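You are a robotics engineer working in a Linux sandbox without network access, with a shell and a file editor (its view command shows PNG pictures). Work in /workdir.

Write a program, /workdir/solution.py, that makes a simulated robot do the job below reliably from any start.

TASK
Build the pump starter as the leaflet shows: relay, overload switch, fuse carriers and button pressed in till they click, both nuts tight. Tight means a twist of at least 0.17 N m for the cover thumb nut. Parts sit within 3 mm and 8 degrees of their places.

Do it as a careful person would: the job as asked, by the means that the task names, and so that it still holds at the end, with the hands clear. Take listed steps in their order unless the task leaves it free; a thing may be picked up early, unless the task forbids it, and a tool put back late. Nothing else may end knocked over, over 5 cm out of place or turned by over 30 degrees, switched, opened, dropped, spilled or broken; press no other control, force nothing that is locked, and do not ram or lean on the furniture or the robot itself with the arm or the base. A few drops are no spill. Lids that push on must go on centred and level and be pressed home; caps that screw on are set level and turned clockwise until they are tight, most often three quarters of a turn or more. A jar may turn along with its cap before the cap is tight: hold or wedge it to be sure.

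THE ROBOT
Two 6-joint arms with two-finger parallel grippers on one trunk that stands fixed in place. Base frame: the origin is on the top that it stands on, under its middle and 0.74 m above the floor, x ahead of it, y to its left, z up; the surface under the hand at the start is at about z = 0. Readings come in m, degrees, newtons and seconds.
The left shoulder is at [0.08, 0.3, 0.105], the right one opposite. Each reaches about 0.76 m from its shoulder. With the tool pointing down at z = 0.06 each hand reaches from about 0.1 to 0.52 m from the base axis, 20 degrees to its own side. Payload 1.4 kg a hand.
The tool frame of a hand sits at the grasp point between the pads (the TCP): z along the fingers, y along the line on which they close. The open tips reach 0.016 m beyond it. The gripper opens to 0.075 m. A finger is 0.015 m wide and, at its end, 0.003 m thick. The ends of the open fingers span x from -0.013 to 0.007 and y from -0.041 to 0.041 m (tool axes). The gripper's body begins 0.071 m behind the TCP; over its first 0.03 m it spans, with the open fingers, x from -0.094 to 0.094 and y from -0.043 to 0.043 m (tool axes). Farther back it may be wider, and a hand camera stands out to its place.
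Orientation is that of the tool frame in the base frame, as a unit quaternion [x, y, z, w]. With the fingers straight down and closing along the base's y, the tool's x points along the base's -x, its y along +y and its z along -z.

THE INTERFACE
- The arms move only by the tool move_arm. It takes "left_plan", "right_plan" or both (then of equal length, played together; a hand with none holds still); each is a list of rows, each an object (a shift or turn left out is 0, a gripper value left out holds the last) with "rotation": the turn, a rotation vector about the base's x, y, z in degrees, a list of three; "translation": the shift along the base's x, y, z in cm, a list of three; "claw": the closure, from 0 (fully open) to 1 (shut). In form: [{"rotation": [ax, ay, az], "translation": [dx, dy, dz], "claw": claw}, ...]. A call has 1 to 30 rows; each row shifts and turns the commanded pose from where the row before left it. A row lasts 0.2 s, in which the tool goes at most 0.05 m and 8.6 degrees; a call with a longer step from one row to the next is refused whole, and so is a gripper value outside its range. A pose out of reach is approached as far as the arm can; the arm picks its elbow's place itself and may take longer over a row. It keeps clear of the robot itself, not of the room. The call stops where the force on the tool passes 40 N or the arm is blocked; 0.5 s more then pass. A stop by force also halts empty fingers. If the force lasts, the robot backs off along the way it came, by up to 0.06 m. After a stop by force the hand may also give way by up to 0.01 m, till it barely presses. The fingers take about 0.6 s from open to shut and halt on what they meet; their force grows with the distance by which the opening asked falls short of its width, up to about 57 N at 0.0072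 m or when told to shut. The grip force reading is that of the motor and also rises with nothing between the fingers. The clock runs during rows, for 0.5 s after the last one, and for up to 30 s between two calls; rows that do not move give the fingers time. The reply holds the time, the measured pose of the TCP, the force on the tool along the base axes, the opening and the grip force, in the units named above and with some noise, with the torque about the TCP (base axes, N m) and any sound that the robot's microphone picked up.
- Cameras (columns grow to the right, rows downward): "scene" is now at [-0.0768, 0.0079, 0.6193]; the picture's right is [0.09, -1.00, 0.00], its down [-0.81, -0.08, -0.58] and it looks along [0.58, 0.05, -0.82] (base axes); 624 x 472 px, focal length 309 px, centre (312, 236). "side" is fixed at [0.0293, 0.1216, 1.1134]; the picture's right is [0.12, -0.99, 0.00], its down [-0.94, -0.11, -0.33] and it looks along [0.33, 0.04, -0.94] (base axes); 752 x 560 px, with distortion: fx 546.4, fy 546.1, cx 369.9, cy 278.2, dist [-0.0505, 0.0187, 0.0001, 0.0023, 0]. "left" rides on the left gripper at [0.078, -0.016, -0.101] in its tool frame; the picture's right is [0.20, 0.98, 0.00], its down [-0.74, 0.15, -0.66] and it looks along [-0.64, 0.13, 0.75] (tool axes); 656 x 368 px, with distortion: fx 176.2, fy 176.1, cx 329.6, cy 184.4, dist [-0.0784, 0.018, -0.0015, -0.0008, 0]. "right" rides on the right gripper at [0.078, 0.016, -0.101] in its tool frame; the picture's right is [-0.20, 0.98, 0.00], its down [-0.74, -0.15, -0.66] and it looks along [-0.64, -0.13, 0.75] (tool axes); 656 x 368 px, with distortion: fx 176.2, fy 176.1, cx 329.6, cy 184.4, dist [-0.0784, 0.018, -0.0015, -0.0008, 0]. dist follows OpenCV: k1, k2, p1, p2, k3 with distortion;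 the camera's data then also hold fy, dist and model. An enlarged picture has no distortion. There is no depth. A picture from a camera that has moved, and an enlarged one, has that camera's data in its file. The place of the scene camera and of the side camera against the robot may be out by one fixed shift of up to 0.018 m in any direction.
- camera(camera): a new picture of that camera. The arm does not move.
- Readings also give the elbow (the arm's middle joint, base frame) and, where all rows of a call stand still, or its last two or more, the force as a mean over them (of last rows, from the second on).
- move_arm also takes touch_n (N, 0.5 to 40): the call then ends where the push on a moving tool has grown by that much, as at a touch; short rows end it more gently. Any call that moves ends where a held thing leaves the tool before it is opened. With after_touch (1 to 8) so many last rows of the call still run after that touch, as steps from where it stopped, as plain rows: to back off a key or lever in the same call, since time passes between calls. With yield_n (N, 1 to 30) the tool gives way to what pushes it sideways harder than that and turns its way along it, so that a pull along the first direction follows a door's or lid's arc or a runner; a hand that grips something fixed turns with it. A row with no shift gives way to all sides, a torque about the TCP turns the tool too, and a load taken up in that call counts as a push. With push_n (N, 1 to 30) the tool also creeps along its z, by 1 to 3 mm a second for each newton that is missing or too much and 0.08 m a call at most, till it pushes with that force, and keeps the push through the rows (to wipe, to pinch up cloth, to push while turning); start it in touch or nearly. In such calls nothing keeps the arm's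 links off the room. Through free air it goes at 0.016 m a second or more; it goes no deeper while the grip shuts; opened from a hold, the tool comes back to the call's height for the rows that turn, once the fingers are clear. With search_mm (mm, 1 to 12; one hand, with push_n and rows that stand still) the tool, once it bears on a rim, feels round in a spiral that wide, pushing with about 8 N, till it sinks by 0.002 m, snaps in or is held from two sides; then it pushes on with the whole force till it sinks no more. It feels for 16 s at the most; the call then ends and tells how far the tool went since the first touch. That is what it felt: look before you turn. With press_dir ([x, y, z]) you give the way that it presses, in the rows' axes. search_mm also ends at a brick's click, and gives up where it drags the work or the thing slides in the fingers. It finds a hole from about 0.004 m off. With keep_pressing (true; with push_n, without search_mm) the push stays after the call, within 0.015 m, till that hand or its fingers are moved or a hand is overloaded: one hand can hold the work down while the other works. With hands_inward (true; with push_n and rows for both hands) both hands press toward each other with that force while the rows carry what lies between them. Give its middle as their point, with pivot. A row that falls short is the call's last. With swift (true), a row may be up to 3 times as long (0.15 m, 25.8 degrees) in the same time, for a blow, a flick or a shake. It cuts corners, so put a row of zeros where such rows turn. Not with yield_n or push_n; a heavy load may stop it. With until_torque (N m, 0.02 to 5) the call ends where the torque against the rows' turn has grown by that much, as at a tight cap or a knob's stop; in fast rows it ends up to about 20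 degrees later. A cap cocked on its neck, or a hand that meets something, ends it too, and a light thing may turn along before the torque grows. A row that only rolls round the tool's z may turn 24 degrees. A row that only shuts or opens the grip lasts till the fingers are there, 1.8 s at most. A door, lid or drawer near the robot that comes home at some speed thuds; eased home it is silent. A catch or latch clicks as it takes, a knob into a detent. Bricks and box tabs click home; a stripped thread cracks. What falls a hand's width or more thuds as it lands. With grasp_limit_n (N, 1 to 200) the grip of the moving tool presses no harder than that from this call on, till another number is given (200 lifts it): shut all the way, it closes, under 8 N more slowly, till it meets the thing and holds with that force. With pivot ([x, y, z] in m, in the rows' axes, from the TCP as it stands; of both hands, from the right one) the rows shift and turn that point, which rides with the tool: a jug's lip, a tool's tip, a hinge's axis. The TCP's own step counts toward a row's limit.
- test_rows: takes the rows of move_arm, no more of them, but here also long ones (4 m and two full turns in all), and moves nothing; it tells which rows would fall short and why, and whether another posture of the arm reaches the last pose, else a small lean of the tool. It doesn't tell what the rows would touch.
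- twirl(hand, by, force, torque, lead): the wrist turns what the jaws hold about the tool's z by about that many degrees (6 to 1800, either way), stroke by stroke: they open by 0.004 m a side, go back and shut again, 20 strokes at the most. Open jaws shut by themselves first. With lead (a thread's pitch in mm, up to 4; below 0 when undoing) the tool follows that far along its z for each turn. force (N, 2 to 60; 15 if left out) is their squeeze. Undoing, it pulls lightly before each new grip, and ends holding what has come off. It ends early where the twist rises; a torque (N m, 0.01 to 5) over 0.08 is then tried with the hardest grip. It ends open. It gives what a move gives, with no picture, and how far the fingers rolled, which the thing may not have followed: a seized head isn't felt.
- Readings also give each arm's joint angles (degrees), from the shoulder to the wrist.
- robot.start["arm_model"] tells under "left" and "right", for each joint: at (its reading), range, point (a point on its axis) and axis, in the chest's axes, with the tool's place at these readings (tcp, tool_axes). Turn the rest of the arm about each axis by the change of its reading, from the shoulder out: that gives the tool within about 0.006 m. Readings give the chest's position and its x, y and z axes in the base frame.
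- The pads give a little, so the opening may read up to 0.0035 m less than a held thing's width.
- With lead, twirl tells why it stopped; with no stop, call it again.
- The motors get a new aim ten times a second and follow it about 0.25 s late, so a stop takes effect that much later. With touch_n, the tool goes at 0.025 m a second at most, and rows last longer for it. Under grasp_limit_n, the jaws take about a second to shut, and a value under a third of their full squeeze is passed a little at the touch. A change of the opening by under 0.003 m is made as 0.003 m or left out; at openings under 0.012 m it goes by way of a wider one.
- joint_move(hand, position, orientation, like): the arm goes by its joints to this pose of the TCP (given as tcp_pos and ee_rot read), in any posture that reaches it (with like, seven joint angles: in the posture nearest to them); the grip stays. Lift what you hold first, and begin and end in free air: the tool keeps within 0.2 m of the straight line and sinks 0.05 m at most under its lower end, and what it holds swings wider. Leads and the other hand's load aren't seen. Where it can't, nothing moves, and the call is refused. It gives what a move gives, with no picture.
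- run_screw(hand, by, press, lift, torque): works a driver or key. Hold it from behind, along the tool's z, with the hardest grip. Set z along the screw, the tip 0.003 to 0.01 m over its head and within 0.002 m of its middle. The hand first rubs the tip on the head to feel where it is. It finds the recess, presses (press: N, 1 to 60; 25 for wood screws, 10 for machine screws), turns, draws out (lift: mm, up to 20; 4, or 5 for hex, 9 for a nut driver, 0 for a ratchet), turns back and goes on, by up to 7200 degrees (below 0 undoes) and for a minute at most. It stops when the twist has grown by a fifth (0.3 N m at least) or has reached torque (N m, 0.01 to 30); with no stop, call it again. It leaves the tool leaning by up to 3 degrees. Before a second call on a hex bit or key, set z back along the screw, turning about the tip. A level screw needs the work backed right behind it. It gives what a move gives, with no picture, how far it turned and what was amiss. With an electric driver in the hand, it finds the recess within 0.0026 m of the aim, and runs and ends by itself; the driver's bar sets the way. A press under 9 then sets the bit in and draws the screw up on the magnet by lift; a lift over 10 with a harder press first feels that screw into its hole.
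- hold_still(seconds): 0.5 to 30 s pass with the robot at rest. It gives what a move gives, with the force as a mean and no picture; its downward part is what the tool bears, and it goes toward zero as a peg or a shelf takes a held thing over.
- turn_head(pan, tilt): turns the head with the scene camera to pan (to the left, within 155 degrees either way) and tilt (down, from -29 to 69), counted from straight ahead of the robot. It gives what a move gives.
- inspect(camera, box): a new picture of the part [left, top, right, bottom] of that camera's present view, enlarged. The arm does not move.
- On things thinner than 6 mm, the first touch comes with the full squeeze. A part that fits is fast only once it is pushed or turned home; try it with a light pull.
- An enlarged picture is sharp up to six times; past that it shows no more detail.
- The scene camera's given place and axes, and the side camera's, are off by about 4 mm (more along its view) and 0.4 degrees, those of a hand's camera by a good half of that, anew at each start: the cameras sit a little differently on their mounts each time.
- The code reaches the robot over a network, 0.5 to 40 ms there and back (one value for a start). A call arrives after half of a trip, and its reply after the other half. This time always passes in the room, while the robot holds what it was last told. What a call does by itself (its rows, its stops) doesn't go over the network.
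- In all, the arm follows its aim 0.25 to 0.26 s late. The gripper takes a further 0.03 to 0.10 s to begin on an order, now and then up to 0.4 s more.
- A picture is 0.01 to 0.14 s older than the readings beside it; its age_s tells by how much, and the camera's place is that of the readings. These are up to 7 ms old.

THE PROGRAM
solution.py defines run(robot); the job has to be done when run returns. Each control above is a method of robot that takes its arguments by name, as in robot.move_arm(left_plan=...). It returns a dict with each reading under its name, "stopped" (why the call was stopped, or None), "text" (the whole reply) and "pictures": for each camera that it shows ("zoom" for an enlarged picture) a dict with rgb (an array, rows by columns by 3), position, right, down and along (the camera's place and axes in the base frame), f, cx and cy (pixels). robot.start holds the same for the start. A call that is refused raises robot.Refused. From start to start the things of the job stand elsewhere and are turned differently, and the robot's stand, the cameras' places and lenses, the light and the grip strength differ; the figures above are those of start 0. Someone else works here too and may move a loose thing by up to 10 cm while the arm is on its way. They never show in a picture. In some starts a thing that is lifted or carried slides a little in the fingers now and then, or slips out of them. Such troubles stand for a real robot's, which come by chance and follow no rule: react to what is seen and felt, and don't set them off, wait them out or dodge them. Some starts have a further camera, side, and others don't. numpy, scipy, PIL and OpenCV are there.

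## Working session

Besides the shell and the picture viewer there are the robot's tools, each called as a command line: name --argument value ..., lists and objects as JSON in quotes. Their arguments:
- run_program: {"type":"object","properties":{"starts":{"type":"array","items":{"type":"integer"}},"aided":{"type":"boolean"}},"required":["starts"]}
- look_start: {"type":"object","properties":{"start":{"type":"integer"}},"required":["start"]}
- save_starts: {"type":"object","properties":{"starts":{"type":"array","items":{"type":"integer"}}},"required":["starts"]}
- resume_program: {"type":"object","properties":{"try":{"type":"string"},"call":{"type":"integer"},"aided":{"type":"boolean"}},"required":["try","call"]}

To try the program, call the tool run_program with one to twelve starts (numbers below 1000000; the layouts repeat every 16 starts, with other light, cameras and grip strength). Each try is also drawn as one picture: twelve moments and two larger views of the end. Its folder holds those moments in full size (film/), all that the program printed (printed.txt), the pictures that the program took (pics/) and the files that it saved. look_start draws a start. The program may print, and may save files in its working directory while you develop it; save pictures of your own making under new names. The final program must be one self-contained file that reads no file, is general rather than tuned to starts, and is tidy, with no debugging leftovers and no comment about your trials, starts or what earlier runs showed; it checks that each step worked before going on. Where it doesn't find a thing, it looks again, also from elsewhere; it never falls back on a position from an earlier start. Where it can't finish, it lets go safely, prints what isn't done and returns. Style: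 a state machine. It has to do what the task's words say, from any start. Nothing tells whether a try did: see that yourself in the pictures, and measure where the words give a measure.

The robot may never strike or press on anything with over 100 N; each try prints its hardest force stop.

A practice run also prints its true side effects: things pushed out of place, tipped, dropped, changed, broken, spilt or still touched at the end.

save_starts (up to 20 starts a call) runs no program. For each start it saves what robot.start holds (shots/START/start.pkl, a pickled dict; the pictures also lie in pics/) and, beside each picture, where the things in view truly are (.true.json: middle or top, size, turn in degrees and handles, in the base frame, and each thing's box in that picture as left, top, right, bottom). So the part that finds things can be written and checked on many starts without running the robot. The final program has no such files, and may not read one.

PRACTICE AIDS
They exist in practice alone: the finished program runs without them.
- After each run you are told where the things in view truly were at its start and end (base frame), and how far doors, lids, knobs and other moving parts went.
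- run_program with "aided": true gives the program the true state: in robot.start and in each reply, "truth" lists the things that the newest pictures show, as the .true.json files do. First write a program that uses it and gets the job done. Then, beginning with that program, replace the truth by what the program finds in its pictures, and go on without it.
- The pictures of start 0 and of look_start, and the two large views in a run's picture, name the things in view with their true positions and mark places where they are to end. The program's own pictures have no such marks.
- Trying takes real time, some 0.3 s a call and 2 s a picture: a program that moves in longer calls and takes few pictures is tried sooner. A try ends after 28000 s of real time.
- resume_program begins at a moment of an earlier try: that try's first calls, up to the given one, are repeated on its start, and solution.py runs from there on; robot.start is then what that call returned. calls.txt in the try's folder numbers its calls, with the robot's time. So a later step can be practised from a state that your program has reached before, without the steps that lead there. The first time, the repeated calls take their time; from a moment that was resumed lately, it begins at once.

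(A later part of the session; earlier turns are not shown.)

```bash
cd /workdir; cat src/c_models.py src/i_plan.py
```

```text
# --------------------------------------------------------------------------------------------
# The things of the job
# --------------------------------------------------------------------------------------------

MAT_HUE, GREEN_HUE, NO_HUE, BLUE_HUE, YELLOW_HUE, ORANGE_HUE, RED_HUE = range(7)
GREY, FLOOR_GREY, DARK, BLACK = (175, 178, 180), (125, 126, 128), (62, 62, 68), (42, 42, 46)
STEEL, GOLD, BRASS, WHITE = (135, 140, 160), (235, 195, 90), (215, 175, 75), (220, 220, 222)
BLUE, YELLOW, GREEN = (45, 90, 200), (215, 175, 40), (60, 180, 90)
ORANGE, RED = (235, 125, 45), (205, 50, 55)

# The housing's frame: origin on the mat under its middle, x to the right, y to the back.
FLOOR, WALL_TOP, NOTCH_FLOOR, STUD_TOP = 12.3, 41.0, 20.5, 96.7
STUDS, NOTCHES, FRONT_WALL = (-67.0, 67.0), (-48.0, -14.0), -51.5
BEVEL, FILM = 0.95, 0.01


def housing_solids():
    solids = [block((-105, 105), (-70.1, 70.1), (0, 8.1), STEEL),
              block((-77, 77), (-52, 52), (8, FLOOR), FLOOR_GREY, traced=False),
              block((-78, 78), (50, 53.05), (6, WALL_TOP), GREY),
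              block((-78, 78), (-53.05, -50), (6, NOTCH_FLOOR), GREY)]
    for span in ((-78, -58.1), (-37.9, -24.1), (-3.9, 78)):
        solids.append(block(span, (-53.05, -50), (NOTCH_FLOOR - 2, WALL_TOP), GREY))
    for side, stud in zip((-1, 1), STUDS):
        solids += [block((side * 75.05, side * 78), (-53.05, 53.05), (6, WALL_TOP), GREY),
                   lathe([(3.8, 12), (3.8, 76.5), (3.3, 77)], BRASS, (stud, 0), 16),
                   lathe([(2.7, 75), (2.7, STUD_TOP - 1), (1.7, STUD_TOP)], WHITE, (stud, 0), 16),
                   block((side * 78, side * 95), (-11, 11), (8, 14))]
        solids += [lathe([(6, 8), (6, 12)], None, (side * 96, y), 8) for y in (-61.5, 61.5)]

    def wall(thickness, top):
        return [(0, FLOOR), (0, top - 1.3), (0.7, top), (thickness, top), (thickness, FLOOR)]

    for x, y, half_x, half_y in ((2, 26, 11, 14), (44, 27, 9, 16), (18, -23, 7, 18), (48, -23, 7, 18)):
        solids += rim(oblong(x, y, half_x + 0.7, half_y + 0.7), wall(2.45, 21.7), FLOOR_GREY)
        solids += [block((x - half_x / 2, x + half_x / 2), (v - 2, v + 2), (FLOOR - FILM, FLOOR + 0.7), GOLD)
                   for v in (y - half_y / 2, y + half_y / 2)]
    solids += rim(oblong(-31, -17, 27.5, 8.5), wall(3, 20.9), GREY)
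    solids += rim(circle(-44, 25, 15.3), wall(3.2, 26.9), GREY)
    return solids


def case(half, colour):
    return block(*((-size, size) for size in half), colour, BEVEL)


def label(half_x, half_y, top):
    return block((-half_x, half_x), (-half_y, half_y), (top - FILM, top + 0.2), WHITE)


def terminal_solids():
    return [case((27, 8, 11), ORANGE)] + [lathe([(2.7, 11 - FILM), (2.7, 11.4)], STEEL, (x, 0), 12)
                                          for x in (-20, -10, 0, 10, 20)]


def capacitor_solids():
    return [lathe([(14, -27.3), (15.15, -26.15), (15.15, 26.15), (14, 27.3)], WHITE, sides=36),
            lathe([(15.15 + FILM, 8.6), (15.15 + FILM, 18.5)], BLUE, sides=36), lathe([(9, 27), (9, 34)], sides=8)]


def grommet_solids():
    cheeks = [block((-13, 13), (side * 2.05, side * 6.1), (-11.45, 11.45), BLACK, BEVEL) for side in (-1, 1)]
    return cheeks + [block((-9.7, 9.7), (-3.5, 3.5), (-8.2, 11.4), BLACK, 0.6)]


def cover_solids():
    return [block((-78, 78), (-53, 53), (-20, 20), GREY, 0.4), lathe([(25.9, 0), (25.9, 20 + FILM)], YELLOW, sides=36),
            lathe([(18.1, 20), (18.1, 34.3)], GREY, sides=36), lathe([(6, 34.3 - FILM), (6, 43)], DARK, sides=12),
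            block((-35, 35), (-53 - FILM, 53 + FILM), (-12, 12), BLUE),
            *(lathe([(3.3, 0), (3.3, 20 + FILM)], (10, 10, 10), (stud, 0), 12) for stud in STUDS)]


def leaflet_solids():
    def sheet(low, high, colour):
        return Solid(apply(shift(z=3) @ rx(-30), list(itertools.product((-210, 210), (0, 6), (low, high)))), colour)

    return [sheet(0, 110, (200, 198, 185)), sheet(110, 302, None)]


class Kind:
    """A sort of thing. Its frame is upright, in the middle of its main piece of these half sizes.

    patch: the height and size of the patch of its hue by which it is spotted. marked: a label or
    knob tells its top, and it is laid out on its side. handle: the half sizes and the height of
    the piece to grip, of which the fingers take bite.
    """

    def __init__(self, name, solids, half, hue, round_=False, marked=False, spacing=1.0,
                 patch=None, handle=None, bite=15.0, squeeze=45.0):
        self.name, self.body, self.half = name, Body(solids, spacing), np.array(half, float)
        self.outline = Body(solids, 0.7 * spacing, relief=0.0)
        self.mark = marked and Body([Solid(solids[0].points, solids[0].colour, traced=False), solids[1]], relief=0.0)
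        self.hue, self.round, self.marked, self.bite, self.squeeze = hue, round_, marked, bite, squeeze
        self.radius = norm(self.body.points, axis=1).max()
        self.cloud = self.body.cloud(2.5 * spacing + 0.5)
        self.patch = patch or (min(half) * 1.3, np.median(half))
        self.handle = handle or (half, 0.0)
        self.rests = [shift(z=half[2])]
        if self.radius < 50:
            self.rests += [shift(z=half[0]) @ ry(90), shift(z=half[2]) @ rx(180)]
            self.rests += [] if round_ else [shift(z=half[1]) @ rx(90)]


HOUSING = Kind("housing", housing_solids(), (78, 53, 0), NO_HUE, spacing=2.0, patch=(25, 60))
LEAFLET = Kind("leaflet", leaflet_solids(), (210, 0, 0), NO_HUE, spacing=6.0)
TERMINAL = Kind("terminal block", terminal_solids(), (27, 8, 11), ORANGE_HUE, bite=10.5)
RELAY = Kind("relay", [case((11, 14, 19), BLUE), label(7, 10, 19)], (11, 14, 19), BLUE_HUE, marked=True)
OVERLOAD = Kind("overload switch", [case((9, 16, 17), YELLOW),
                                    lathe([(4.4, 17 - FILM), (4.4, 21.7), (4, 22.1)], BLACK, sides=16)],
                (9, 16, 17), YELLOW_HUE, marked=True)
FUSE = Kind("fuse carrier", [case((7, 18, 15), GREEN), label(3.1, 11.1, 15)], (7, 18, 15), GREEN_HUE,
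            marked=True, bite=14)
CAPACITOR = Kind("capacitor", capacitor_solids(), (15, 15, 27.3), NO_HUE, round_=True, patch=(40, 15), bite=19)
GROMMET = Kind("grommet", grommet_solids(), (13, 6, 11.5), NO_HUE, bite=12, squeeze=25)
COVER = Kind("cover", cover_solids(), (78, 53, 20), YELLOW_HUE, spacing=2.0, patch=(40, 24),
             handle=((18.1, 18.1, 7.15), 27.15), bite=11)
NUT = Kind("thumb nut", [lathe([(12, -3), (12, 8.5)], DARK), lathe([(7, -8.5), (7, 0)], BLACK),
                         lathe([(3.2, 0), (3.2, 8.6)], (5, 5, 5), sides=12)],
           (12, 12, 8.5), NO_HUE, round_=True, bite=11.5)
BUTTON = Kind("button", [lathe([(13, -8), (14, -7), (14, 6.3), (12, 8)], RED)], (14, 14, 8), RED_HUE,
              round_=True, bite=11)


class Step:
    """One step of the leaflet: a kind of part and its seat in the housing's frame.

    entry: how far it goes down from where it first meets its seat. lift: how high above the seat
    it is clear of what is round it. finish: what has to happen to it there.
    """

    def __init__(self, kind, place, entry, lift, finish):
        self.kind, self.entry, self.lift, self.finish = kind, entry, lift, finish
        self.seat = shift(*place) @ shift(z=kind.half[2])


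COVER_TOP = WALL_TOP + 2 * COVER.half[2]
STEPS = [Step(TERMINAL, (-31, -17, FLOOR), 8, 36, "seat"),
         Step(RELAY, (2, 26, FLOOR), 9, 36, "click"),
         Step(OVERLOAD, (44, 27, FLOOR), 9, 36, "click"),
         Step(FUSE, (18, -23, FLOOR), 9, 36, "click"),
         Step(FUSE, (48, -23, FLOOR), 9, 36, "click"),
         Step(CAPACITOR, (-44, 25, FLOOR), 14, 36, "seat"),
         *(Step(GROMMET, (notch, FRONT_WALL, WALL_TOP - 23), 23, 36, "seat") for notch in NOTCHES),
         Step(COVER, (0, 0, WALL_TOP), 19, 66, "seat"),
         *(Step(NUT, (stud, 0, COVER_TOP), 16, 28, "tighten") for stud in STUDS),
         Step(BUTTON, (0, 0, COVER_TOP + 14.3), 9, 25, "click")]


class Thing:
    """One thing on the bench. Its pose is where it was last seen; known says that this still holds.

    belief is how much speaks for its label or knob being at the top of that pose.
    """

    def __init__(self, kind):
        self.kind, self.pose, self.known, self.fitted, self.belief = kind, None, False, False, 0.0

    def place(self, pose):
        self.pose, self.known = pose, True
# --------------------------------------------------------------------------------------------
# Planning: which hand takes a part how, and where it is set down on the way
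# --------------------------------------------------------------------------------------------

PICK_SPREAD, SEAT_SPREAD = 16.0, 7.0
PICK_LIFT, TRANSFER_COST = 32.0, 8.0


@functools.cache
def grasps(kind):
    """The tool's poses in a part's frame, the widths that they grip, and how poor each is."""
    (half, height), found = kind.handle, []
    tumbles = len(kind.rests) > 1
    sides = [(rz(azimuth), azimuth % 180 == 0) for azimuth in range(0, 360, 15 if half[0] == half[1] else 90)]
    if kind in (RELAY, FUSE):
        sides += [(rx(90), True), (rx(-90), True)]
    for side, square in sides:
        depth, width, top = half if half[0] == half[1] else np.abs(side[:3, :3].T) @ half
        for base in (0, 90, 180, 270) if tumbles and (square or not kind.round) else (0,):
            start = shift(z=height) @ side @ ry(base)
            extent = depth if base % 180 else top
            bite = min(kind.bite, 2 * extent - 3.5) / 2
            for tilt in (0, -12, 12, -24, 24, -32):
                hand = ry(tilt) @ DOWN @ shift(2, 0, bite - TIP)
                lowest = apply(hand, [(-5.8, 0, TIP), (5.7, 0, TIP)])[:, 2].min()
                found.append((start @ shift(z=extent - 2 * bite - lowest) @ hand, 2 * width,
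                              (tilt / 22) ** 2 + max(0, width - depth) / 10))
            short = 0.8 * max(0, 10.5 - min(depth, top))
            for tilt in (37, 42, 46) if tumbles and (square or not kind.round) else ():
                found.append((start @ ry(tilt) @ shift(z=short) @ DOWN @ shift(z=-TIP), 2 * width, 4.0))
    return tuple(map(np.array, zip(*found)))


def leaning(tools, places):
    """The turns by which parts are left leaning when set down, to keep a slanted hand off the mat."""
    slant = np.degrees(np.arcsin(tools[..., 2, 0]))
    angles = np.clip(slant - 38, 0, 8) + np.clip(slant + 47, -8, 0)
    axes = tools[..., :3, 1] * np.radians(angles)[..., None]
    turns = np.tile(np.eye(4), (*angles.shape, 1, 1))
    turns[..., :3, :3] = Rotation.from_rotvec(-axes.reshape(-1, 3)).as_matrix().reshape(*angles.shape, 3, 3)
    turns[..., :3, 3] = places[..., :3, 3] - (turns[..., :3, :3] @ places[..., :3, 3:])[..., 0]
    turns[..., 2, 3] += np.abs(angles) * 0.13
    return turns


def shortfall(room, least, ample):
    """A cost that is nothing with ample room, grows as it gets less, and is endless below least."""
    return np.where(room >= least, 6 * (np.maximum(ample - room, 0) / (ample - least)) ** 2, np.inf)


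def seat_poses(bench, step):
    """The poses in which a step's part may sit."""
    return np.array([bench.housing.pose @ step.seat @ rz(yaw) for yaw in range(0, 360, 15 if step.kind.round else 180)])


def stopovers(bench, part, pose):
    """Poses on free mat for a part that now rests as in this pose, and how cramped each is."""
    kind = part.kind
    cloud = np.vstack([STAND_CLOUD[STAND_CLOUD[:, 2] < 200]]
                      + [apply(thing.pose, thing.kind.cloud) for thing in bench.standing(part)])
    points = pixel_grid((90, -600), (540, 600), 10).reshape(-1, 2)
    free = cKDTree(cloud[:, :2]).query(points)[0] - norm(kind.half[:2])
    reach = np.min([norm(points - shoulder(side)[:2], axis=1) for side in SIGN], 0)
    best = {}
    for point, room, radius in sorted(zip(points, free, reach), key=lambda row: row[1]):
        if room > 14 and 190 < radius < 440 and bench.is_on_mat(point, kind.radius + 35):
            best[tuple(point // 90)] = point, room
    rests = [kind.rests[0]]
    if pose[2, 2] < 0.7:
        up = np.round(pose[2, :3] / np.abs(pose[2, :3]).max() * 0.501)
        ups = [up] if abs(up[2]) < 0.5 else [X, -X] if kind.round else [X, -X, Y, -Y]
        rests += [shift(z=kind.half @ np.abs(up)) @ turn(np.cross(up, Z) * 90) for up in ups]
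    places = [(shift(*point) @ rz(yaw) @ rest, shortfall(room, 0, 70) / 3 + norm(point - pose[:2, 3]) / 300)
              for point, room in best.values() for yaw in range(0, 360, 20) for rest in rests]
    return np.array([place for place, _ in places]).reshape(-1, 4, 4), np.array([cost for _, cost in places])


class Transfer:
    """One carry: the arm, the tool's pose in the part's frame, the width gripped, and where to."""

    def __init__(self, arm, grasp, width, target, final, cost):
        self.arm, self.grasp, self.width = arm, grasp, width
        self.target, self.final, self.cost = target, final, cost


class Route:
    """The search for the cheapest chain of carries that brings a part to its seat.

    Places are the part's poses: where it is, its seats, and stopovers on the mat. A hold is an
    arm with a grasp. Reach is worked out for all pairs at once, room only for those that are used.
    """

    def __init__(self, bench, step, part, carrier=None, shunned=()):
        self.bench, self.step, self.part, self.carrier = bench, step, part, carrier
        poses, widths, costs = grasps(step.kind)
        self.holds = [(arm, *grasp) for arm in bench.arms for grasp in zip(poses, widths, costs)]
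        if carrier:
            self.holds.append((carrier, inv(carrier.grip), carrier.gap, 0.0))
        self.shunned = shunned
        self.clouds = {arm: bench.obstacles(arm, part, alone=True) for arm in bench.arms}
        self.seats = len(seat_poses(bench, step))
        self.places = np.zeros((0, 4, 4))
        self.pick, self.put = np.zeros((2, 0, len(self.holds)))
        self.checked = set()

    def add(self, places, extra, lift):
        """Adds places, with the cost of taking the part up and of leaving it there by each hold."""
        pick, put = np.full((2, len(places), len(self.holds)), np.inf)
        grips, poor = (np.array([hold[i] for hold in self.holds]) for i in (1, 3))
        for arm in self.bench.arms:
            mine = np.array([hold[0] is arm for hold in self.holds])
            rows, columns = np.nonzero(mine & (places[:, 2, :3] @ grips[:, :3, 2].T < -0.55))
            tools = places[rows] @ grips[columns]
            room = np.minimum(joint_room(arm.joints_for(tools)), joint_room(arm.joints_for(shift(z=lift) @ tools)) + 1)
            cost = shortfall(room, 4, 16) + poor[columns] / 2
            pick[rows, columns] = cost + shortfall(altitude(arm.hand(tools, 0)), 2.5, 6) / 2
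            leant = leaning(tools, places[rows]) @ tools
            put[rows, columns] = cost + shortfall(altitude(arm.hand(leant, 0)), 2.5, 10) + extra[rows]
        self.places = np.concatenate([self.places, places])
        self.pick, self.put = np.vstack([self.pick, pick]), np.vstack([self.put, put])

    def check(self, place, hold):
        """Adds the cost of being cramped to a pair."""
        arm, grasp, width, poor = self.holds[hold]
        seated = 0 < place <= self.seats
        tool = self.places[place] @ grasp
        hand = arm.hand(tool, width + (SEAT_SPREAD if seated else PICK_SPREAD))
        room = arm_room(hand, arm.links(arm.joints_for(tool)), self.clouds[arm], 10.0)
        cost = shortfall(room, 0.5, 4) + 2 * poor if seated else shortfall(room, 1.5, 10)
        if seated and self.step.finish == "tighten":
            cost += stroke_cost(self.bench, arm, tool, self.places[place], width, self.clouds[arm])
        cost += 6 * sum(other is arm and norm(pose - tool) < 4 and norm(turn_between(pose, tool)) < 20
                        for other, pose in self.shunned)
        self.pick[place, hold] += cost
        self.put[place, hold] += cost
        self.checked.add((place, hold))

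    def cheapest(self):
        """The best chain as far as is known: its cost and a list of (from, hold, to)."""
        left = np.full(len(self.places), np.inf)
        left[1:1 + self.seats] = 0
        for _ in range(4):
            onward = (self.put + left[:, None])[1:]
            totals = self.pick + onward.min(0) + TRANSFER_COST
            left = totals.min(1)
            left[1:1 + self.seats] = 0
        chain, place = [], 0
        while np.isfinite(left[0]) and not 0 < place <= self.seats:
            hold = totals[place].argmin()
            chain.append((place, hold, onward[:, hold].argmin() + 1))
            place = chain[-1][2]
        return left[0], chain

    def settle(self):
        for _ in range(600):
            cost, chain = self.cheapest()
            fresh = {(place, hold) for start, hold, end in chain for place in (start, end)} - self.checked
            if not fresh:
                return cost, chain
            for pair in fresh:
                self.check(*pair)
        return np.inf, []

    def first_transfer(self):
        """The first carry of the best chain, or None if there is no chain."""
        pose = self.carrier.tool @ self.carrier.grip if self.carrier else self.part.pose
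        self.add(pose[None], np.zeros(1), PICK_LIFT)
        if self.carrier:
            self.pick[0] = np.r_[np.full(len(self.holds) - 1, np.inf), 0]
            self.checked.add((0, len(self.holds) - 1))
        self.add(seat_poses(self.bench, self.step), np.zeros(self.seats), self.step.lift)
        cost, chain = self.settle()
        if cost > (3.5 if self.carrier else 2.5) * TRANSFER_COST:
            self.add(*stopovers(self.bench, self.part, self.part.pose), PICK_LIFT)
            if self.carrier:
                self.pick[1:, -1] = np.inf
            cost, chain = self.settle()
        if not chain:
            return None
        _, hold, end = chain[0]
        return Transfer(*self.holds[hold][:3], self.places[end], end <= self.seats, cost)


def stroke_range(bench, arm, tool, axis, gap, cloud):
    """How far the tool can turn about an upright axis each way: anticlockwise, clockwise."""
    about, limits = shift(*axis[:3, 3]), []
    for sign in (1, -1):
        limit = 0
        for angle in range(10, 71, 10):
            turned = about @ rz(sign * angle) @ inv(about) @ tool
            joints = arm.joints_for(turned)
            if joint_room(joints) < 5 or arm_room(arm.hand(turned, gap), arm.links(joints), cloud, 3.0) < 2:
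                break
            limit = angle
        limits.append(limit)
    return limits


def stroke_cost(bench, arm, tool, axis, width, cloud):
    return shortfall(sum(stroke_range(bench, arm, tool, axis, width + SEAT_SPREAD, cloud)), 20, 120) * 2
```

```bash
cd /workdir; cat dev/harness.py; cat solution.py; cat show.sh
```

```text
"""dev harness: logs calls, draws fits, pickles the job at every state for resume_program"""
import lib, io, re, traceback
from lib import *
class Spy:
    def __init__(s,robot,n=0):
        s._r=robot; s.start=robot.start; s.Refused=robot.Refused; s.n=n; s.t0=time.time(); s.job=None; s.verbose=True; s.last=None
    def __getattr__(s,name):
        f=getattr(s._r,name)
        def call(**k):
            s.n+=1; r=f(**k); s.last=r
            if name in('camera','inspect'): return r
            side='left' if 'left_plan' in k or k.get('hand')=='left' else 'right'; rows=k.get(side+'_plan',[])
            tot=np.sum([x.get('translation',[0,0,0]) for x in rows],0)*10 if rows else ''
            opts={a:b for a,b in k.items() if 'plan' not in a and a!='press_dir'}
            snd=[l for l in r['text'].splitlines() if not re.match(r'(time|left|right|chest|head pan|stops so far|stopped in)',l)]
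            print(' #%d %s%s n%d'%(s.n,'' if name=='move_arm' else name+' ',side[0],len(rows)),np.round(tot,1) if rows else '',[x['claw'] for x in rows if 'claw' in x][-1:] or '',opts or '','-> t%.0f'%r['time'],np.array(r[side+'_tcp_pos'])*1000,'F',r.get(side+'_mean force') or r[side+'_force'],'T',r[side+'_wrist_torque'],'g%.1f/%.0f'%(r[side+'_finger_gap']*1000,r[side+'_finger_force']),(r['stopped'] or '')[:110],' '.join(snd))
            return r
        return call
def named():
    d={}
    for k,v in vars(lib).items():
        if isinstance(v,(Kind,Body)): d[k]=v
    d.update({'STEP%d'%i:s for i,s in enumerate(STEPS)}); return d
def dump(obj,path):
    ids={id(v):k for k,v in named().items()}
    class P(pickle.Pickler):
        def persistent_id(s,o): return 'robot' if isinstance(o,Spy) else ids.get(id(o))
    P(open(path,'wb')).dump(obj)
def undump(path,robot=None):
    d=named(); d['robot']=robot
    class U(pickle.Unpickler):
        def persistent_load(s,k): return d[k]
    return U(open(path,'rb')).load()
def slim(view):
    v=View.__new__(View); v.__dict__.update(view.__dict__); v.tones=v.colours=None; v.blurred={}; return v
def fat(v):
    v.colours=cv2.GaussianBlur(v.rgb.astype(np.float32),(0,0),0.8); v.tones=tone(v.colours); return v
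def watch(spy,keep=True):
    os.makedirs('fits',exist_ok=True); cnt=[0]
    def note(name,view,kind,start,pose,merit,others,extra=''):
        cnt[0]+=1; tag='fits/%04d_%d_%s'%(spy.n,cnt[0]%10,name)
        print('      fit',tag[5:],'%.2f'%merit,six(inv(start)@pose),extra)
        cv2.imwrite(tag+'.jpg',draw(view,[(kind.body if kind is HOUSING else kind.outline,pose)],others))
        if keep: dump(dict(view=slim(view),kind=kind,start=start,pose=pose,merit=merit,others=[(b,p) for b,p in others if any(b is x for x in FINGERS.values())],
                      things=[(t.kind,t.pose) for t in spy.job.bench.standing() if t.known],arms=[(a.side,a.tool,a.gap,a.held and a.held.kind,a.grip) for a in spy.job.bench.arms]),tag+'.pkl')
    r0=lib.refit
    def refit(view,part,pose,twists,others,*a,**k):
        kind=part.kind; m,p=r0(view,part,pose,twists,others,*a,**k); note(kind.name[:5].strip(),view,kind,pose,p,m,others); return m,p
    lib.refit=refit
    h0=Bench.housing_in
    def housing_in(b,view,*a,**k):
        f=h0(b,view,*a,**k); note('hous',view,HOUSING,b.housing.pose,f.pose,f.score,view.among(b.scene(b.housing)),f.count); return f
    Bench.housing_in=housing_in
def go(robot,resume=None,state=None,until=None,patch=None,keep=True,script=None):
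    spy=Spy(robot); os.makedirs('st',exist_ok=True)
    try:
        if resume:
            run,call=resume; f=sorted(glob.glob('/workdir/runs/%s*/st/%04d_*.pkl'%(run,call)))[-1]
            job,name=undump(f,spy); spy.n=call; name=state or name
            for a in job.bench.arms: a.__dict__.setdefault('drag',np.zeros(6)); a.__dict__.setdefault('grip_merit',0.0)
            for t in job.bench.parts: t.__dict__.setdefault('belief',0.0)
        else: job=Job(spy); name='survey'
        spy.job=job; watch(spy,keep); k=[0]
        if patch: patch(job)
        for sname in STATES:
            def wrap(fn,sname):
                def w(self):
                    k[0]+=1
                    print('[%d] %.0fs %s'%(spy.n,time.time()-spy.t0,sname.upper()),self.todo and self.step.kind.name,
                          '%s cost %.0f final %s tilt %.0f'%(self.arm.side,self.transfer.cost,self.transfer.final,angle_between(self.transfer.grasp[:3,2],-Z)) if sname in('approach','present','set_down') else '',flush=True)
                    dump((self,sname),'st/%04d_%03d.pkl'%(spy.n,k[0]))
                    if until and until(self,sname): return None
                    return fn(self)
                return w
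            setattr(Job,sname,wrap(getattr(Job,sname),sname))
        script(job,spy) if script else job.run(getattr(job,name))
    except Exception: print(traceback.format_exc())
    print('END %.0fs calls %d'%(time.time()-spy.t0,spy.n)); print(' '*2500)
import glob
STATES=[n for n in 'survey calibrate choose look_round approach grip set_down present insert press tighten release check recover finish give_up tap take_out review'.split() if hasattr(Job,n)]
import sys; sys.path.insert(0,'/workdir/dev')
from harness import *
def script(job,spy):
    b,arm=job.bench,job.arm; T=job.transfer.target; H=b.housing.pose
    T[:3,3]=apply(H,job.step.seat[:3,3])
    def rel(): return six(inv(T)@arm.tool@arm.grip)
    def to(x,z,tilt=0,stride=20,n=1,tol=0.5):
        goal=T@shift(x,0,z)@ry(tilt)@inv(arm.grip)
        for k in range(n):
            arm.move(blend(arm.tool,goal,0.85 if n>1 else 1),stride)
            r=rel()
            if abs(r[0]-x)<tol and abs(r[1])<tol and abs(r[2]-z)<1.2: break
    to(0,40); b.sight_housing(arm); b.sight_load(arm); print('grip',six(arm.grip))
    for off in (0,1,-1,2,-2):
        to(off,27,n=2); b.sight_housing(arm); to(off,25,n=5,stride=1.2); print('ABOVE',off,rel())
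        to(off,13,stride=1.2); r=rel(); b.sight_housing(arm); print('RESULT',off,r,rel())
        arm.move(shift(z=36-rel()[2])@arm.tool,3); b.sight_load(arm); print('grip',six(arm.grip))
    for tilt in (10,-10):
      s=np.sign(tilt)
      for off in (0,1.5,-1.5):
        to(off-2*s,30,tilt,n=2); b.sight_housing(arm); to(off-2*s,27,tilt,n=3,stride=1.5,tol=.7); print('ABOVE',tilt,off,rel())
        to(off-1*s,17.5,tilt,stride=1.5); print('DOWN',rel())
        to(off+5*s,15.5,tilt,stride=1.5); print('SLID',rel())
        to(off+3*s,12,tilt/3,stride=1.5); print('UP',rel())
        to(off,8,0,stride=1.5); r=rel(); b.sight_housing(arm); print('RESULT',tilt,off,r,rel())
        arm.move(shift(z=38-rel()[2])@arm.tool,3); b.sight_load(arm); print('grip',six(arm.grip))
def run(robot):
    go(robot,resume=('018',251),script=script)
#!/bin/bash
# show.sh RUN [grep -v pattern]
cat /workdir/runs/$1*/printed.txt | sed 's/  */ /g; s/\[0 0 0\]//; s/grasp_limit_n/gl/; s/\([0-9]\.[0-9][0-9]\)[0-9]*/\1/g; s/[,'"'"']//g' | cut -c1-${W:-260}
```

```bash
cd /workdir; cat src/a_maths.py src/f_search.py; cat dev/lib.py | head -80; ls runs
```

```text
"""Assembles the pump starter of the leaflet with two arms and their cameras.

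Lengths are in millimetres and angles in degrees; a pose is a 4 x 4 matrix. Every thing is known
by a model made of convex solids, whose edges are fitted to the pictures. The arms' readings are
corrected by what the hand cameras see, and each part is measured in the fingers before it is set
in. The class Job at the end is the state machine that goes through the leaflet.
"""
import functools
import itertools

import cv2
import numpy as np
from scipy.optimize import least_squares
from scipy.sparse.csgraph import dijkstra
from scipy.spatial import ConvexHull, cKDTree
from scipy.spatial.transform import Rotation

# --------------------------------------------------------------------------------------------
# Poses
# --------------------------------------------------------------------------------------------

X, Y, Z = np.eye(3)
inv = np.linalg.inv
norm = np.linalg.norm


def shift(x=0.0, y=0.0, z=0.0):
    pose = np.eye(4)
    pose[:3, 3] = x, y, z
    return pose


def turn(vector):
    """The pose of a turn by a rotation vector in degrees."""
    pose = np.eye(4)
    pose[:3, :3] = cv2.Rodrigues(np.radians(np.asarray(vector, float)))[0]
    return pose


def rx(angle):
    return turn(X * angle)


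def ry(angle):
    return turn(Y * angle)


def rz(angle):
    return turn(Z * angle)


def frame(x_axis, y_axis, z_axis, origin):
    pose = np.eye(4)
    pose[:3] = np.column_stack([x_axis, y_axis, z_axis, origin])
    return pose


def apply(pose, points):
    return np.asarray(points, float) @ pose[:3, :3].T + pose[:3, 3]


def turn_between(start, goal):
    """The rotation vector that takes one pose's axes to the other's."""
    return np.degrees(Rotation.from_matrix(goal[:3, :3] @ start[:3, :3].T).as_rotvec())


def blend(start, goal, share):
    pose = turn(turn_between(start, goal) * share) @ start
    pose[:3, 3] = start[:3, 3] + share * (goal[:3, 3] - start[:3, 3])
    return pose


def heading(vector):
    return float(np.degrees(np.arctan2(vector[1], vector[0])))


def angle_between(a, b):
    return float(np.degrees(np.arctan2(norm(np.cross(a, b)), np.dot(a, b))))


def aligned(pose, vector, goal):
    """The pose turned about its origin by the least turn that takes a vector to the goal."""
    axis = np.cross(vector, goal)
    turned = turn(axis / (norm(axis) + 1e-12) * angle_between(vector, goal)) @ pose
    turned[:3, 3] = pose[:3, 3]
    return turned


def freedoms(pose, shifts=(0, 0, 0), turns=(0, 0, 0)):
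    """Twists along and about a pose's axes, each as large as the doubt about it."""
    twists = [np.r_[0, 0, 0, pose[:3, i] * size] for i, size in enumerate(shifts) if size]
    for i, size in enumerate(turns):
        if size:
            axis = pose[:3, i] * np.radians(size)
            twists.append(np.r_[axis, np.cross(pose[:3, 3], axis)])
    return twists


def screw(twist):
    """The pose that a twist (radians, mm) leads to."""
    angle = norm(twist[:3])
    pose = turn(np.degrees(twist[:3]))
    pose[:3, 3] = twist[3:]
    if angle > 1e-9:
        once = np.cross(twist[:3], twist[3:])
        pose[:3, 3] += (1 - np.cos(angle)) / angle ** 2 * once
        pose[:3, 3] += (angle - np.sin(angle)) / angle ** 3 * np.cross(twist[:3], once)
    return pose


# --------------------------------------------------------------------------------------------
# Finding things in a picture
# --------------------------------------------------------------------------------------------

COLOUR_ANGLES = np.radians([245, 84, 62, 28])


def mat_tone(view):
    """The tone of the mat, which fills much of a whole picture."""
    tones = view.tones[::4, ::4].reshape(-1, 3)
    green = tones[(tones[:, 1] < -0.13) & (np.abs(tones[:, 2]) < 0.12)]
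    return np.median(green, 0) if len(green) > 200 else tone(MAT)


def hues(tones, mat):
    """Which of the hues each tone is nearest to."""
    table = np.vstack([mat[1:], mat[1:] + (-0.1, 0.07), mat[1:] * 0.15,
                       0.42 * np.c_[np.cos(COLOUR_ANGLES), np.sin(COLOUR_ANGLES)]])
    colour = tones[..., 1:] * 0.5 / np.maximum(norm(tones[..., 1:], axis=-1, keepdims=True), 0.5)
    found = (colour @ table.T - (table ** 2).sum(1) / 2).argmax(-1)
    return np.where((found == MAT_HUE) & (tones[..., 0] < mat[0] - 0.6), NO_HUE, found)


def pixel_grid(low, high, step):
    u, v = np.meshgrid(*(np.arange(a, b, step, dtype=np.float32) for a, b in zip(low, high)))
    return np.stack([u, v], -1)


def hue_picture(view, scene):
    """The hue of each pixel; -1 where a known thing is in the way."""
    found = hues(view.tones, view.mat)
    grid = pixel_grid((0, 0), view.size, 2)
    hidden = np.isfinite(view.render(grid.reshape(-1, 2), scene)[0]).reshape(grid.shape[:2])
    hidden = cv2.resize(cv2.dilate(hidden.astype(np.uint8), np.ones((2, 2))), None, fx=2, fy=2)
    found[hidden[:view.size[1], :view.size[0]] > 0] = -1
    return found


def from_above(view, image, height, outside):
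    """A picture's values on a level grid over the bench, and the grid's points."""
    flat = pixel_grid((-60, -840), (780, 840), 3)
    points = np.dstack([flat, np.full(flat.shape[:2], height)])
    pixels = view.project(points)
    values = cv2.remap(image.astype(np.float32), *np.float32(pixels).transpose(2, 0, 1), cv2.INTER_NEAREST)
    return np.where(view.shows(pixels, 1) & (view.depth(points) > 30), values, outside), points


def spots(view, hue_of, kind, most=5):
    """Places with a patch of the kind's hue and size, the likeliest first."""
    height, size = kind.patch
    like = hue_of == kind.hue
    if kind.hue == NO_HUE:
        like &= (view.tones[..., 0] > view.mat[0] + 0.1) == (kind is CAPACITOR)
    like, points = from_above(view, like, height, 0.0)
    score = cv2.GaussianBlur(like, (0, 0), size / 5) - cv2.GaussianBlur(like, (0, 0), size / 1.7)
    width = 2 * int(size / 3) + 1
    peaks = (score == cv2.dilate(score, np.ones((width, width)))) & (score > 0.1)
    return points[peaks][np.argsort(-score[peaks])][:most]


def agreement(view, kind, pose, others):
    """The share of a thing's picture that has the right hue; not a number if it is hidden."""
    outline = view.project(apply(pose, kind.body.points))
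    low, high = np.maximum(outline.min(0), 0), np.minimum(outline.max(0), view.size)
    pixels = pixel_grid(low, high, max(1.0, (high - low).max() / 50)).reshape(-1, 2)
    if not len(pixels) or view.depth(pose[:3, 3]) < 30:
        return np.nan
    depth, colour = view.render(pixels, [(kind.body, pose)])
    own = (depth < view.render(pixels, others)[0]) & np.isfinite(colour[:, 0])
    if own.sum() < max(40, 0.2 * np.isfinite(depth).sum()):
        return np.nan
    return np.mean(hues(view.sample(pixels[own][None])[0], view.mat) == hues(tone(colour[own]), tone(MAT)))


def mark_evidence(view, kind, pose, others):
    """From -1 to 1, how surely the label or knob is at the top of this pose and not at its foot."""
    evidence = 0.0
    for sign, end in ((1, pose), (-1, pose @ rx(180))):
        sight = view.pose[:3, 3] - apply(end, Z * kind.half[2])
        facing = 0.7 if kind is OVERLOAD else sight @ end[:3, 2] / norm(sight)
        breadth = facing * view.focal[0] / norm(sight)
        edges = Edges(view, kind.mark, end, others) if facing > 0.24 and breadth > 0.6 else ()
        if len(edges) > 5:
            matched = assign(*edges.candidates(3), np.zeros(len(edges)), 1.0)[1].mean()
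            evidence += sign * np.clip((matched - 0.45) / 0.25, -1, 1) * min(1, len(edges) / 25, breadth / 1.2)
    return np.clip(evidence, -1, 1)


def oriented(part, view, pose, others):
    """The pose, turned end for end if what has been seen of the part's label or knob says so."""
    if part.kind.marked:
        belief = part.belief + mark_evidence(view, part.kind, pose, others)
        part.belief = min(abs(belief), 1.4)
        return pose @ rx(180) if belief < 0 else pose
    return pose


def on_mat(pose, doubt=8.0):
    """The freedoms of a thing that lies on the mat."""
    return freedoms(shift(*pose[:3, 3]), (doubt, doubt, 0.7), (0, 0, doubt))


def judge(view, kind, found, others):
    """One number for how good a fit is; above 0.6 or so it is the thing."""
    return found.score * min(1.0, np.nan_to_num(agreement(view, kind, found.pose, others)) + 0.25)


def settled(kind, pose):
    """The pose in which a thing rests on the mat on the side that is lowest in this pose."""
    axis = np.abs(pose[2, :3]).argmax()
    up = pose[:3, axis] * np.sign(pose[2, axis])
    if kind.round and axis < 2:
        up = Z - pose[:3, 2] * pose[2, 2]
    return shift(z=kind.half[axis] - pose[2, 3]) @ aligned(pose, up, Z)


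def squared(kind, grip):
    """The pose in the tool's frame that a thing takes when the pads close on it."""
    if kind.round or kind is COVER:
        grip = aligned(grip, grip[:3, 2], grip[:3, 2] * (1, 0, 1))
        return shift(y=-apply(grip, Z * kind.handle[1])[1]) @ grip
    axis = np.abs(grip[1, :3]).argmax()
    return shift(y=-grip[1, 3]) @ aligned(grip, grip[:3, axis], Y * np.sign(grip[1, axis]))


def refit(view, part, pose, twists, others, reach=4.0):
    """The merit and pose of a part that is within reach of a pose."""
    kind, scale = part.kind, view.focal[0] / view.depth(pose[:3, 3])
    found = fit([view], kind.outline, pose, twists, others, [int(scale * size) + 3 for size in (reach, reach / 3, 0)])
    if kind.marked and judge(view, kind, found, others) > 0.45:
        pose = oriented(part, view, found.pose, others)
        if pose is not found.pose:
            found = fit([view], kind.outline, pose, twists, others, (4, 3))
    return judge(view, kind, found, others), found.pose


def recognise(view, kind, spot, others, rests):
    """The best way for a thing of this kind to lie near the spot: merit and pose."""
    scale = view.focal[0] / view.depth(spot)
    reach, guesses = int(scale * (10 + kind.radius / 5)), []
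    for rest in rests:
        upright = abs(rest[2, 2]) > 0.9
        count = 1 if kind.round and upright else 36 if kind is HOUSING or not upright else 18
        for yaw in 10 * np.arange(count):
            pose = shift(*spot[:2]) @ rz(yaw) @ rest
            pixels, score = slide(view, kind.body, pose, reach, others)
            pose[:3, 3] = view.on_level([view.project(pose[:3, 3]) + pixels], pose[2, 3])[0]
            guesses.append((score, pose))
    best = 0.0, None
    for _, pose in sorted(guesses, key=lambda guess: -guess[0])[:5]:
        found = fit([view], kind.body, pose, on_mat(pose), others, (int(3 + scale * kind.radius / 9), 5, 3))
        for option in [found] + ([fit([view], kind.body, found.pose @ rx(180), on_mat(pose), others, (4, 3))]
                                 if kind.marked else []):
            merit = judge(view, kind, option, others)
            if merit > best[0] and abs(option.pose[2, 2] - pose[2, 2]) < 0.5:
                best = merit, option.pose
    return best


def find_leaflet(view, hue_of, housing):
    """The leaflet's pose, from where its lower part stands out against the mat."""
    across = np.linspace(-195, 195, 9)
    paper = [(x, rise * 0.58, rise) for x in across for rise in (15, 60)]
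    round_it = [(x, -15, 0) for x in across] + [(x, y, y * 1.7) for x in (-228, 228) for y in (3, 10, 20)]
    signs = np.r_[np.full(len(paper), -1), np.ones(len(round_it))]
    on_the_mat = np.where(hue_of < 0, 0, np.where(hue_of == MAT_HUE, 1, -1))
    places = np.insert(pixel_grid((-400, 60), (400, 500), 10).reshape(-1, 2), 2, 0, 1)
    best = 0.0, None
    for yaw in range(-45, 46, 3):
        pixels = view.project(apply(housing, places[:, None] + apply(rz(yaw), paper + round_it)))
        scores = (view.sample(pixels, on_the_mat.astype(np.float32)) * view.shows(pixels) * signs).mean(1)
        if scores.max() > best[0]:
            best = scores.max(), housing @ shift(*places[scores.argmax()]) @ rz(yaw)
    return best
import glob as _g, pickle, time, sys, os, json
for _f in sorted(_g.glob('/workdir/src/*.py')):
    exec(compile(open(_f).read(),_f,'exec'))
np.set_printoptions(precision=2,suppress=True,linewidth=170)
def draw(view,items,others=(),scale=1,im=None):
    if im is None:
        im=np.ascontiguousarray(view.rgb[...,::-1]); im=(255*(im/255.)**0.8).astype(np.uint8)
        im=cv2.resize(im,None,fx=scale,fy=scale,interpolation=cv2.INTER_CUBIC)
    for k,(b,p) in enumerate(items):
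        e=Edges(view,b,p,[x for j,x in enumerate(items) if j!=k]+list(others))
        if not len(e): continue
        o,l=e.candidates(3); _,c=assign(o,l,np.zeros(len(e)),1.0)
        for (u,v),ci in zip((e.pixels+.5)*scale-.5,c):
            cv2.circle(im,(int(u*16),int(v*16)),12 if scale>1 else 6,(0,255,255) if ci>.5 else (0,0,255),-1,cv2.LINE_AA,4)
    return im
def sheet(ims,cols,path='/tmp/a.png',sc=1):
    h=max(i.shape[0] for i in ims); w=max(i.shape[1] for i in ims)
    out=[cv2.copyMakeBorder(i,0,h-i.shape[0],0,w-i.shape[1],0) for i in ims]
    while len(out)%cols: out.append(np.zeros((h,w,3),np.uint8))
    im=np.vstack([np.hstack(out[i:i+cols]) for i in range(0,len(out),cols)])
    if sc!=1: im=cv2.resize(im,None,fx=sc,fy=sc,interpolation=cv2.INTER_AREA)
    cv2.imwrite(path,im)
def load(run): 
    d=_g.glob('/workdir/runs/%03d_*'%run)[0]
    return {e['name']:e for e in pickle.load(open(d+'/log.pkl','rb'))}
def six(M): return np.r_[M[:3,3],turn_between(np.eye(4),M)]
def bundle(build,P,items,fixed=(),rounds=(5,3,3),twist=None,show=True):
    """items: list of [view,pose,others]; refines parameters and each pose"""
    P=dict(P); K=[k for k in P if k not in fixed]
    for reach in rounds:
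        b=build(P); dP=[]
        for k in K:
            q=dict(P); q[k]+=0.01; d=(build(q).points-b.points)/0.01
            dP.append(d[b.ends[:,0]]*(1-b.share)+d[b.ends[:,1]]*b.share)
        rows=[];O=[];Lk=[];tw=[]
        for j,(v,p,oth) in enumerate(items):
            e=Edges(v,b,p,oth); o,l=e.candidates(reach); t=twist(p) if twist else freedoms(p,(3,3,3),(2,2,2)); tw.append(np.array(t)); n=len(t)
            J=np.zeros((len(e),len(K)+n*len(items)))
            for i,d in enumerate(dP): J[:,i]=((v.project(e.points+0.01*d[e.index]@p[:3,:3].T)-e.pixels)*e.across).sum(1)*100
            J[:,len(K)+n*j:len(K)+n*j+n]=e.slopes(t); rows.append(J);O.append(o);Lk.append(l)
        J=np.vstack(rows);O=np.vstack(O);Lk=np.vstack(Lk); x=np.zeros(J.shape[1])
        for blur in np.geomspace(0.6*reach,0.9,8):
            t,c=assign(O,Lk,J@x,blur); w=c/(2*blur**2); H=J.T@(w[:,None]*J)+np.eye(len(x)); x=np.linalg.solve(H,J.T@(w*t))
        for i,k in enumerate(K): P[k]+=x[i]
        for j,it in enumerate(items): it[1]=screw(x[len(K)+n*j:len(K)+n*j+n]@tw[j])@it[1]
    sd=np.sqrt(np.diag(np.linalg.inv(H)))
    if show: print('score %.2f'%c.mean(),' '.join('%s=%.2f%s'%(k,P[k],'?' if sd[i]>.15 else '') for i,k in enumerate(K)))
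    return P
def bundle2(build,P,groups,twist,fixed=(),rounds=(5,3,3),damp=1.0):
    """groups: list of dict(pose=,shots=[(view,arg,others)]); poses have a prior about their first value"""
    P=dict(P); K=[k for k in P if k not in fixed]
    for g in groups:
        if 'tw' not in g: g['tw']=np.array(twist(g['pose'])); g['x']=np.zeros(len(g['tw'])); g['now']=g['pose']
    n=len(groups[0]['tw'])
    for reach in rounds:
        cache={}; rows=[];O=[];Lk=[]
        for j,g in enumerate(groups):
            p=g['now']
            for v,arg,oth in g['shots']:
                if arg not in cache:
                    b=build(P,arg); dP=[]
                    for k in K:
                        q=dict(P); q[k]+=0.01; d=(build(q,arg).points-b.points)/0.01
                        dP.append(d[b.ends[:,0]]*(1-b.share)+d[b.ends[:,1]]*b.share)
                    cache[arg]=b,dP
                b,dP=cache[arg]; e=Edges(v,b,p,oth)
                if not len(e): continue
                o,l=e.candidates(reach); J=np.zeros((len(e),len(K)+n*len(groups)))
                for i,d in enumerate(dP): J[:,i]=((v.project(e.points+0.01*d[e.index]@p[:3,:3].T)-e.pixels)*e.across).sum(1)*100
                J[:,len(K)+n*j:len(K)+n*j+n]=e.slopes(g['tw']); rows.append(J);O.append(o);Lk.append(l)
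        J=np.vstack(rows);O=np.vstack(O);Lk=np.vstack(Lk); x=np.zeros(J.shape[1]); x0=np.r_[np.zeros(len(K)),np.concatenate([g['x'] for g in groups])]
        pr=np.r_[np.full(len(K),damp),np.ones(len(x)-len(K))]
        for blur in np.geomspace(0.6*reach,0.9,8):
            t,c=assign(O,Lk,J@x,blur); w=c/(2*blur**2); H=J.T@(w[:,None]*J)+np.diag(pr); x=np.linalg.solve(H,J.T@(w*t)-x0)
        for i,k in enumerate(K): P[k]+=x[i]
        for j,g in enumerate(groups): g['x']=g['x']+x[len(K)+n*j:len(K)+n*j+n]; g['now']=screw(g['x']@g['tw'])@g['pose']
    sd=np.sqrt(np.diag(np.linalg.inv(H)))
    print('score %.2f'%c.mean(),' '.join('%s=%.2f%s'%(k,P[k],'?' if sd[i]>.3 else '') for i,k in enumerate(K)))
    return P
Body.relief=0.36
002_start14
003_start14
004_start14
005_start14
006_start14
006_start30
007_start14
008_start0
008_start1
008_start2
008_start3
008_start4
008_start5
008_start6
008_start7
009_start14
010_start0
011_start0
012_start0
013_start0
014_start0
015_start0
016_start0
017_start0
018_start0
019_start0
```

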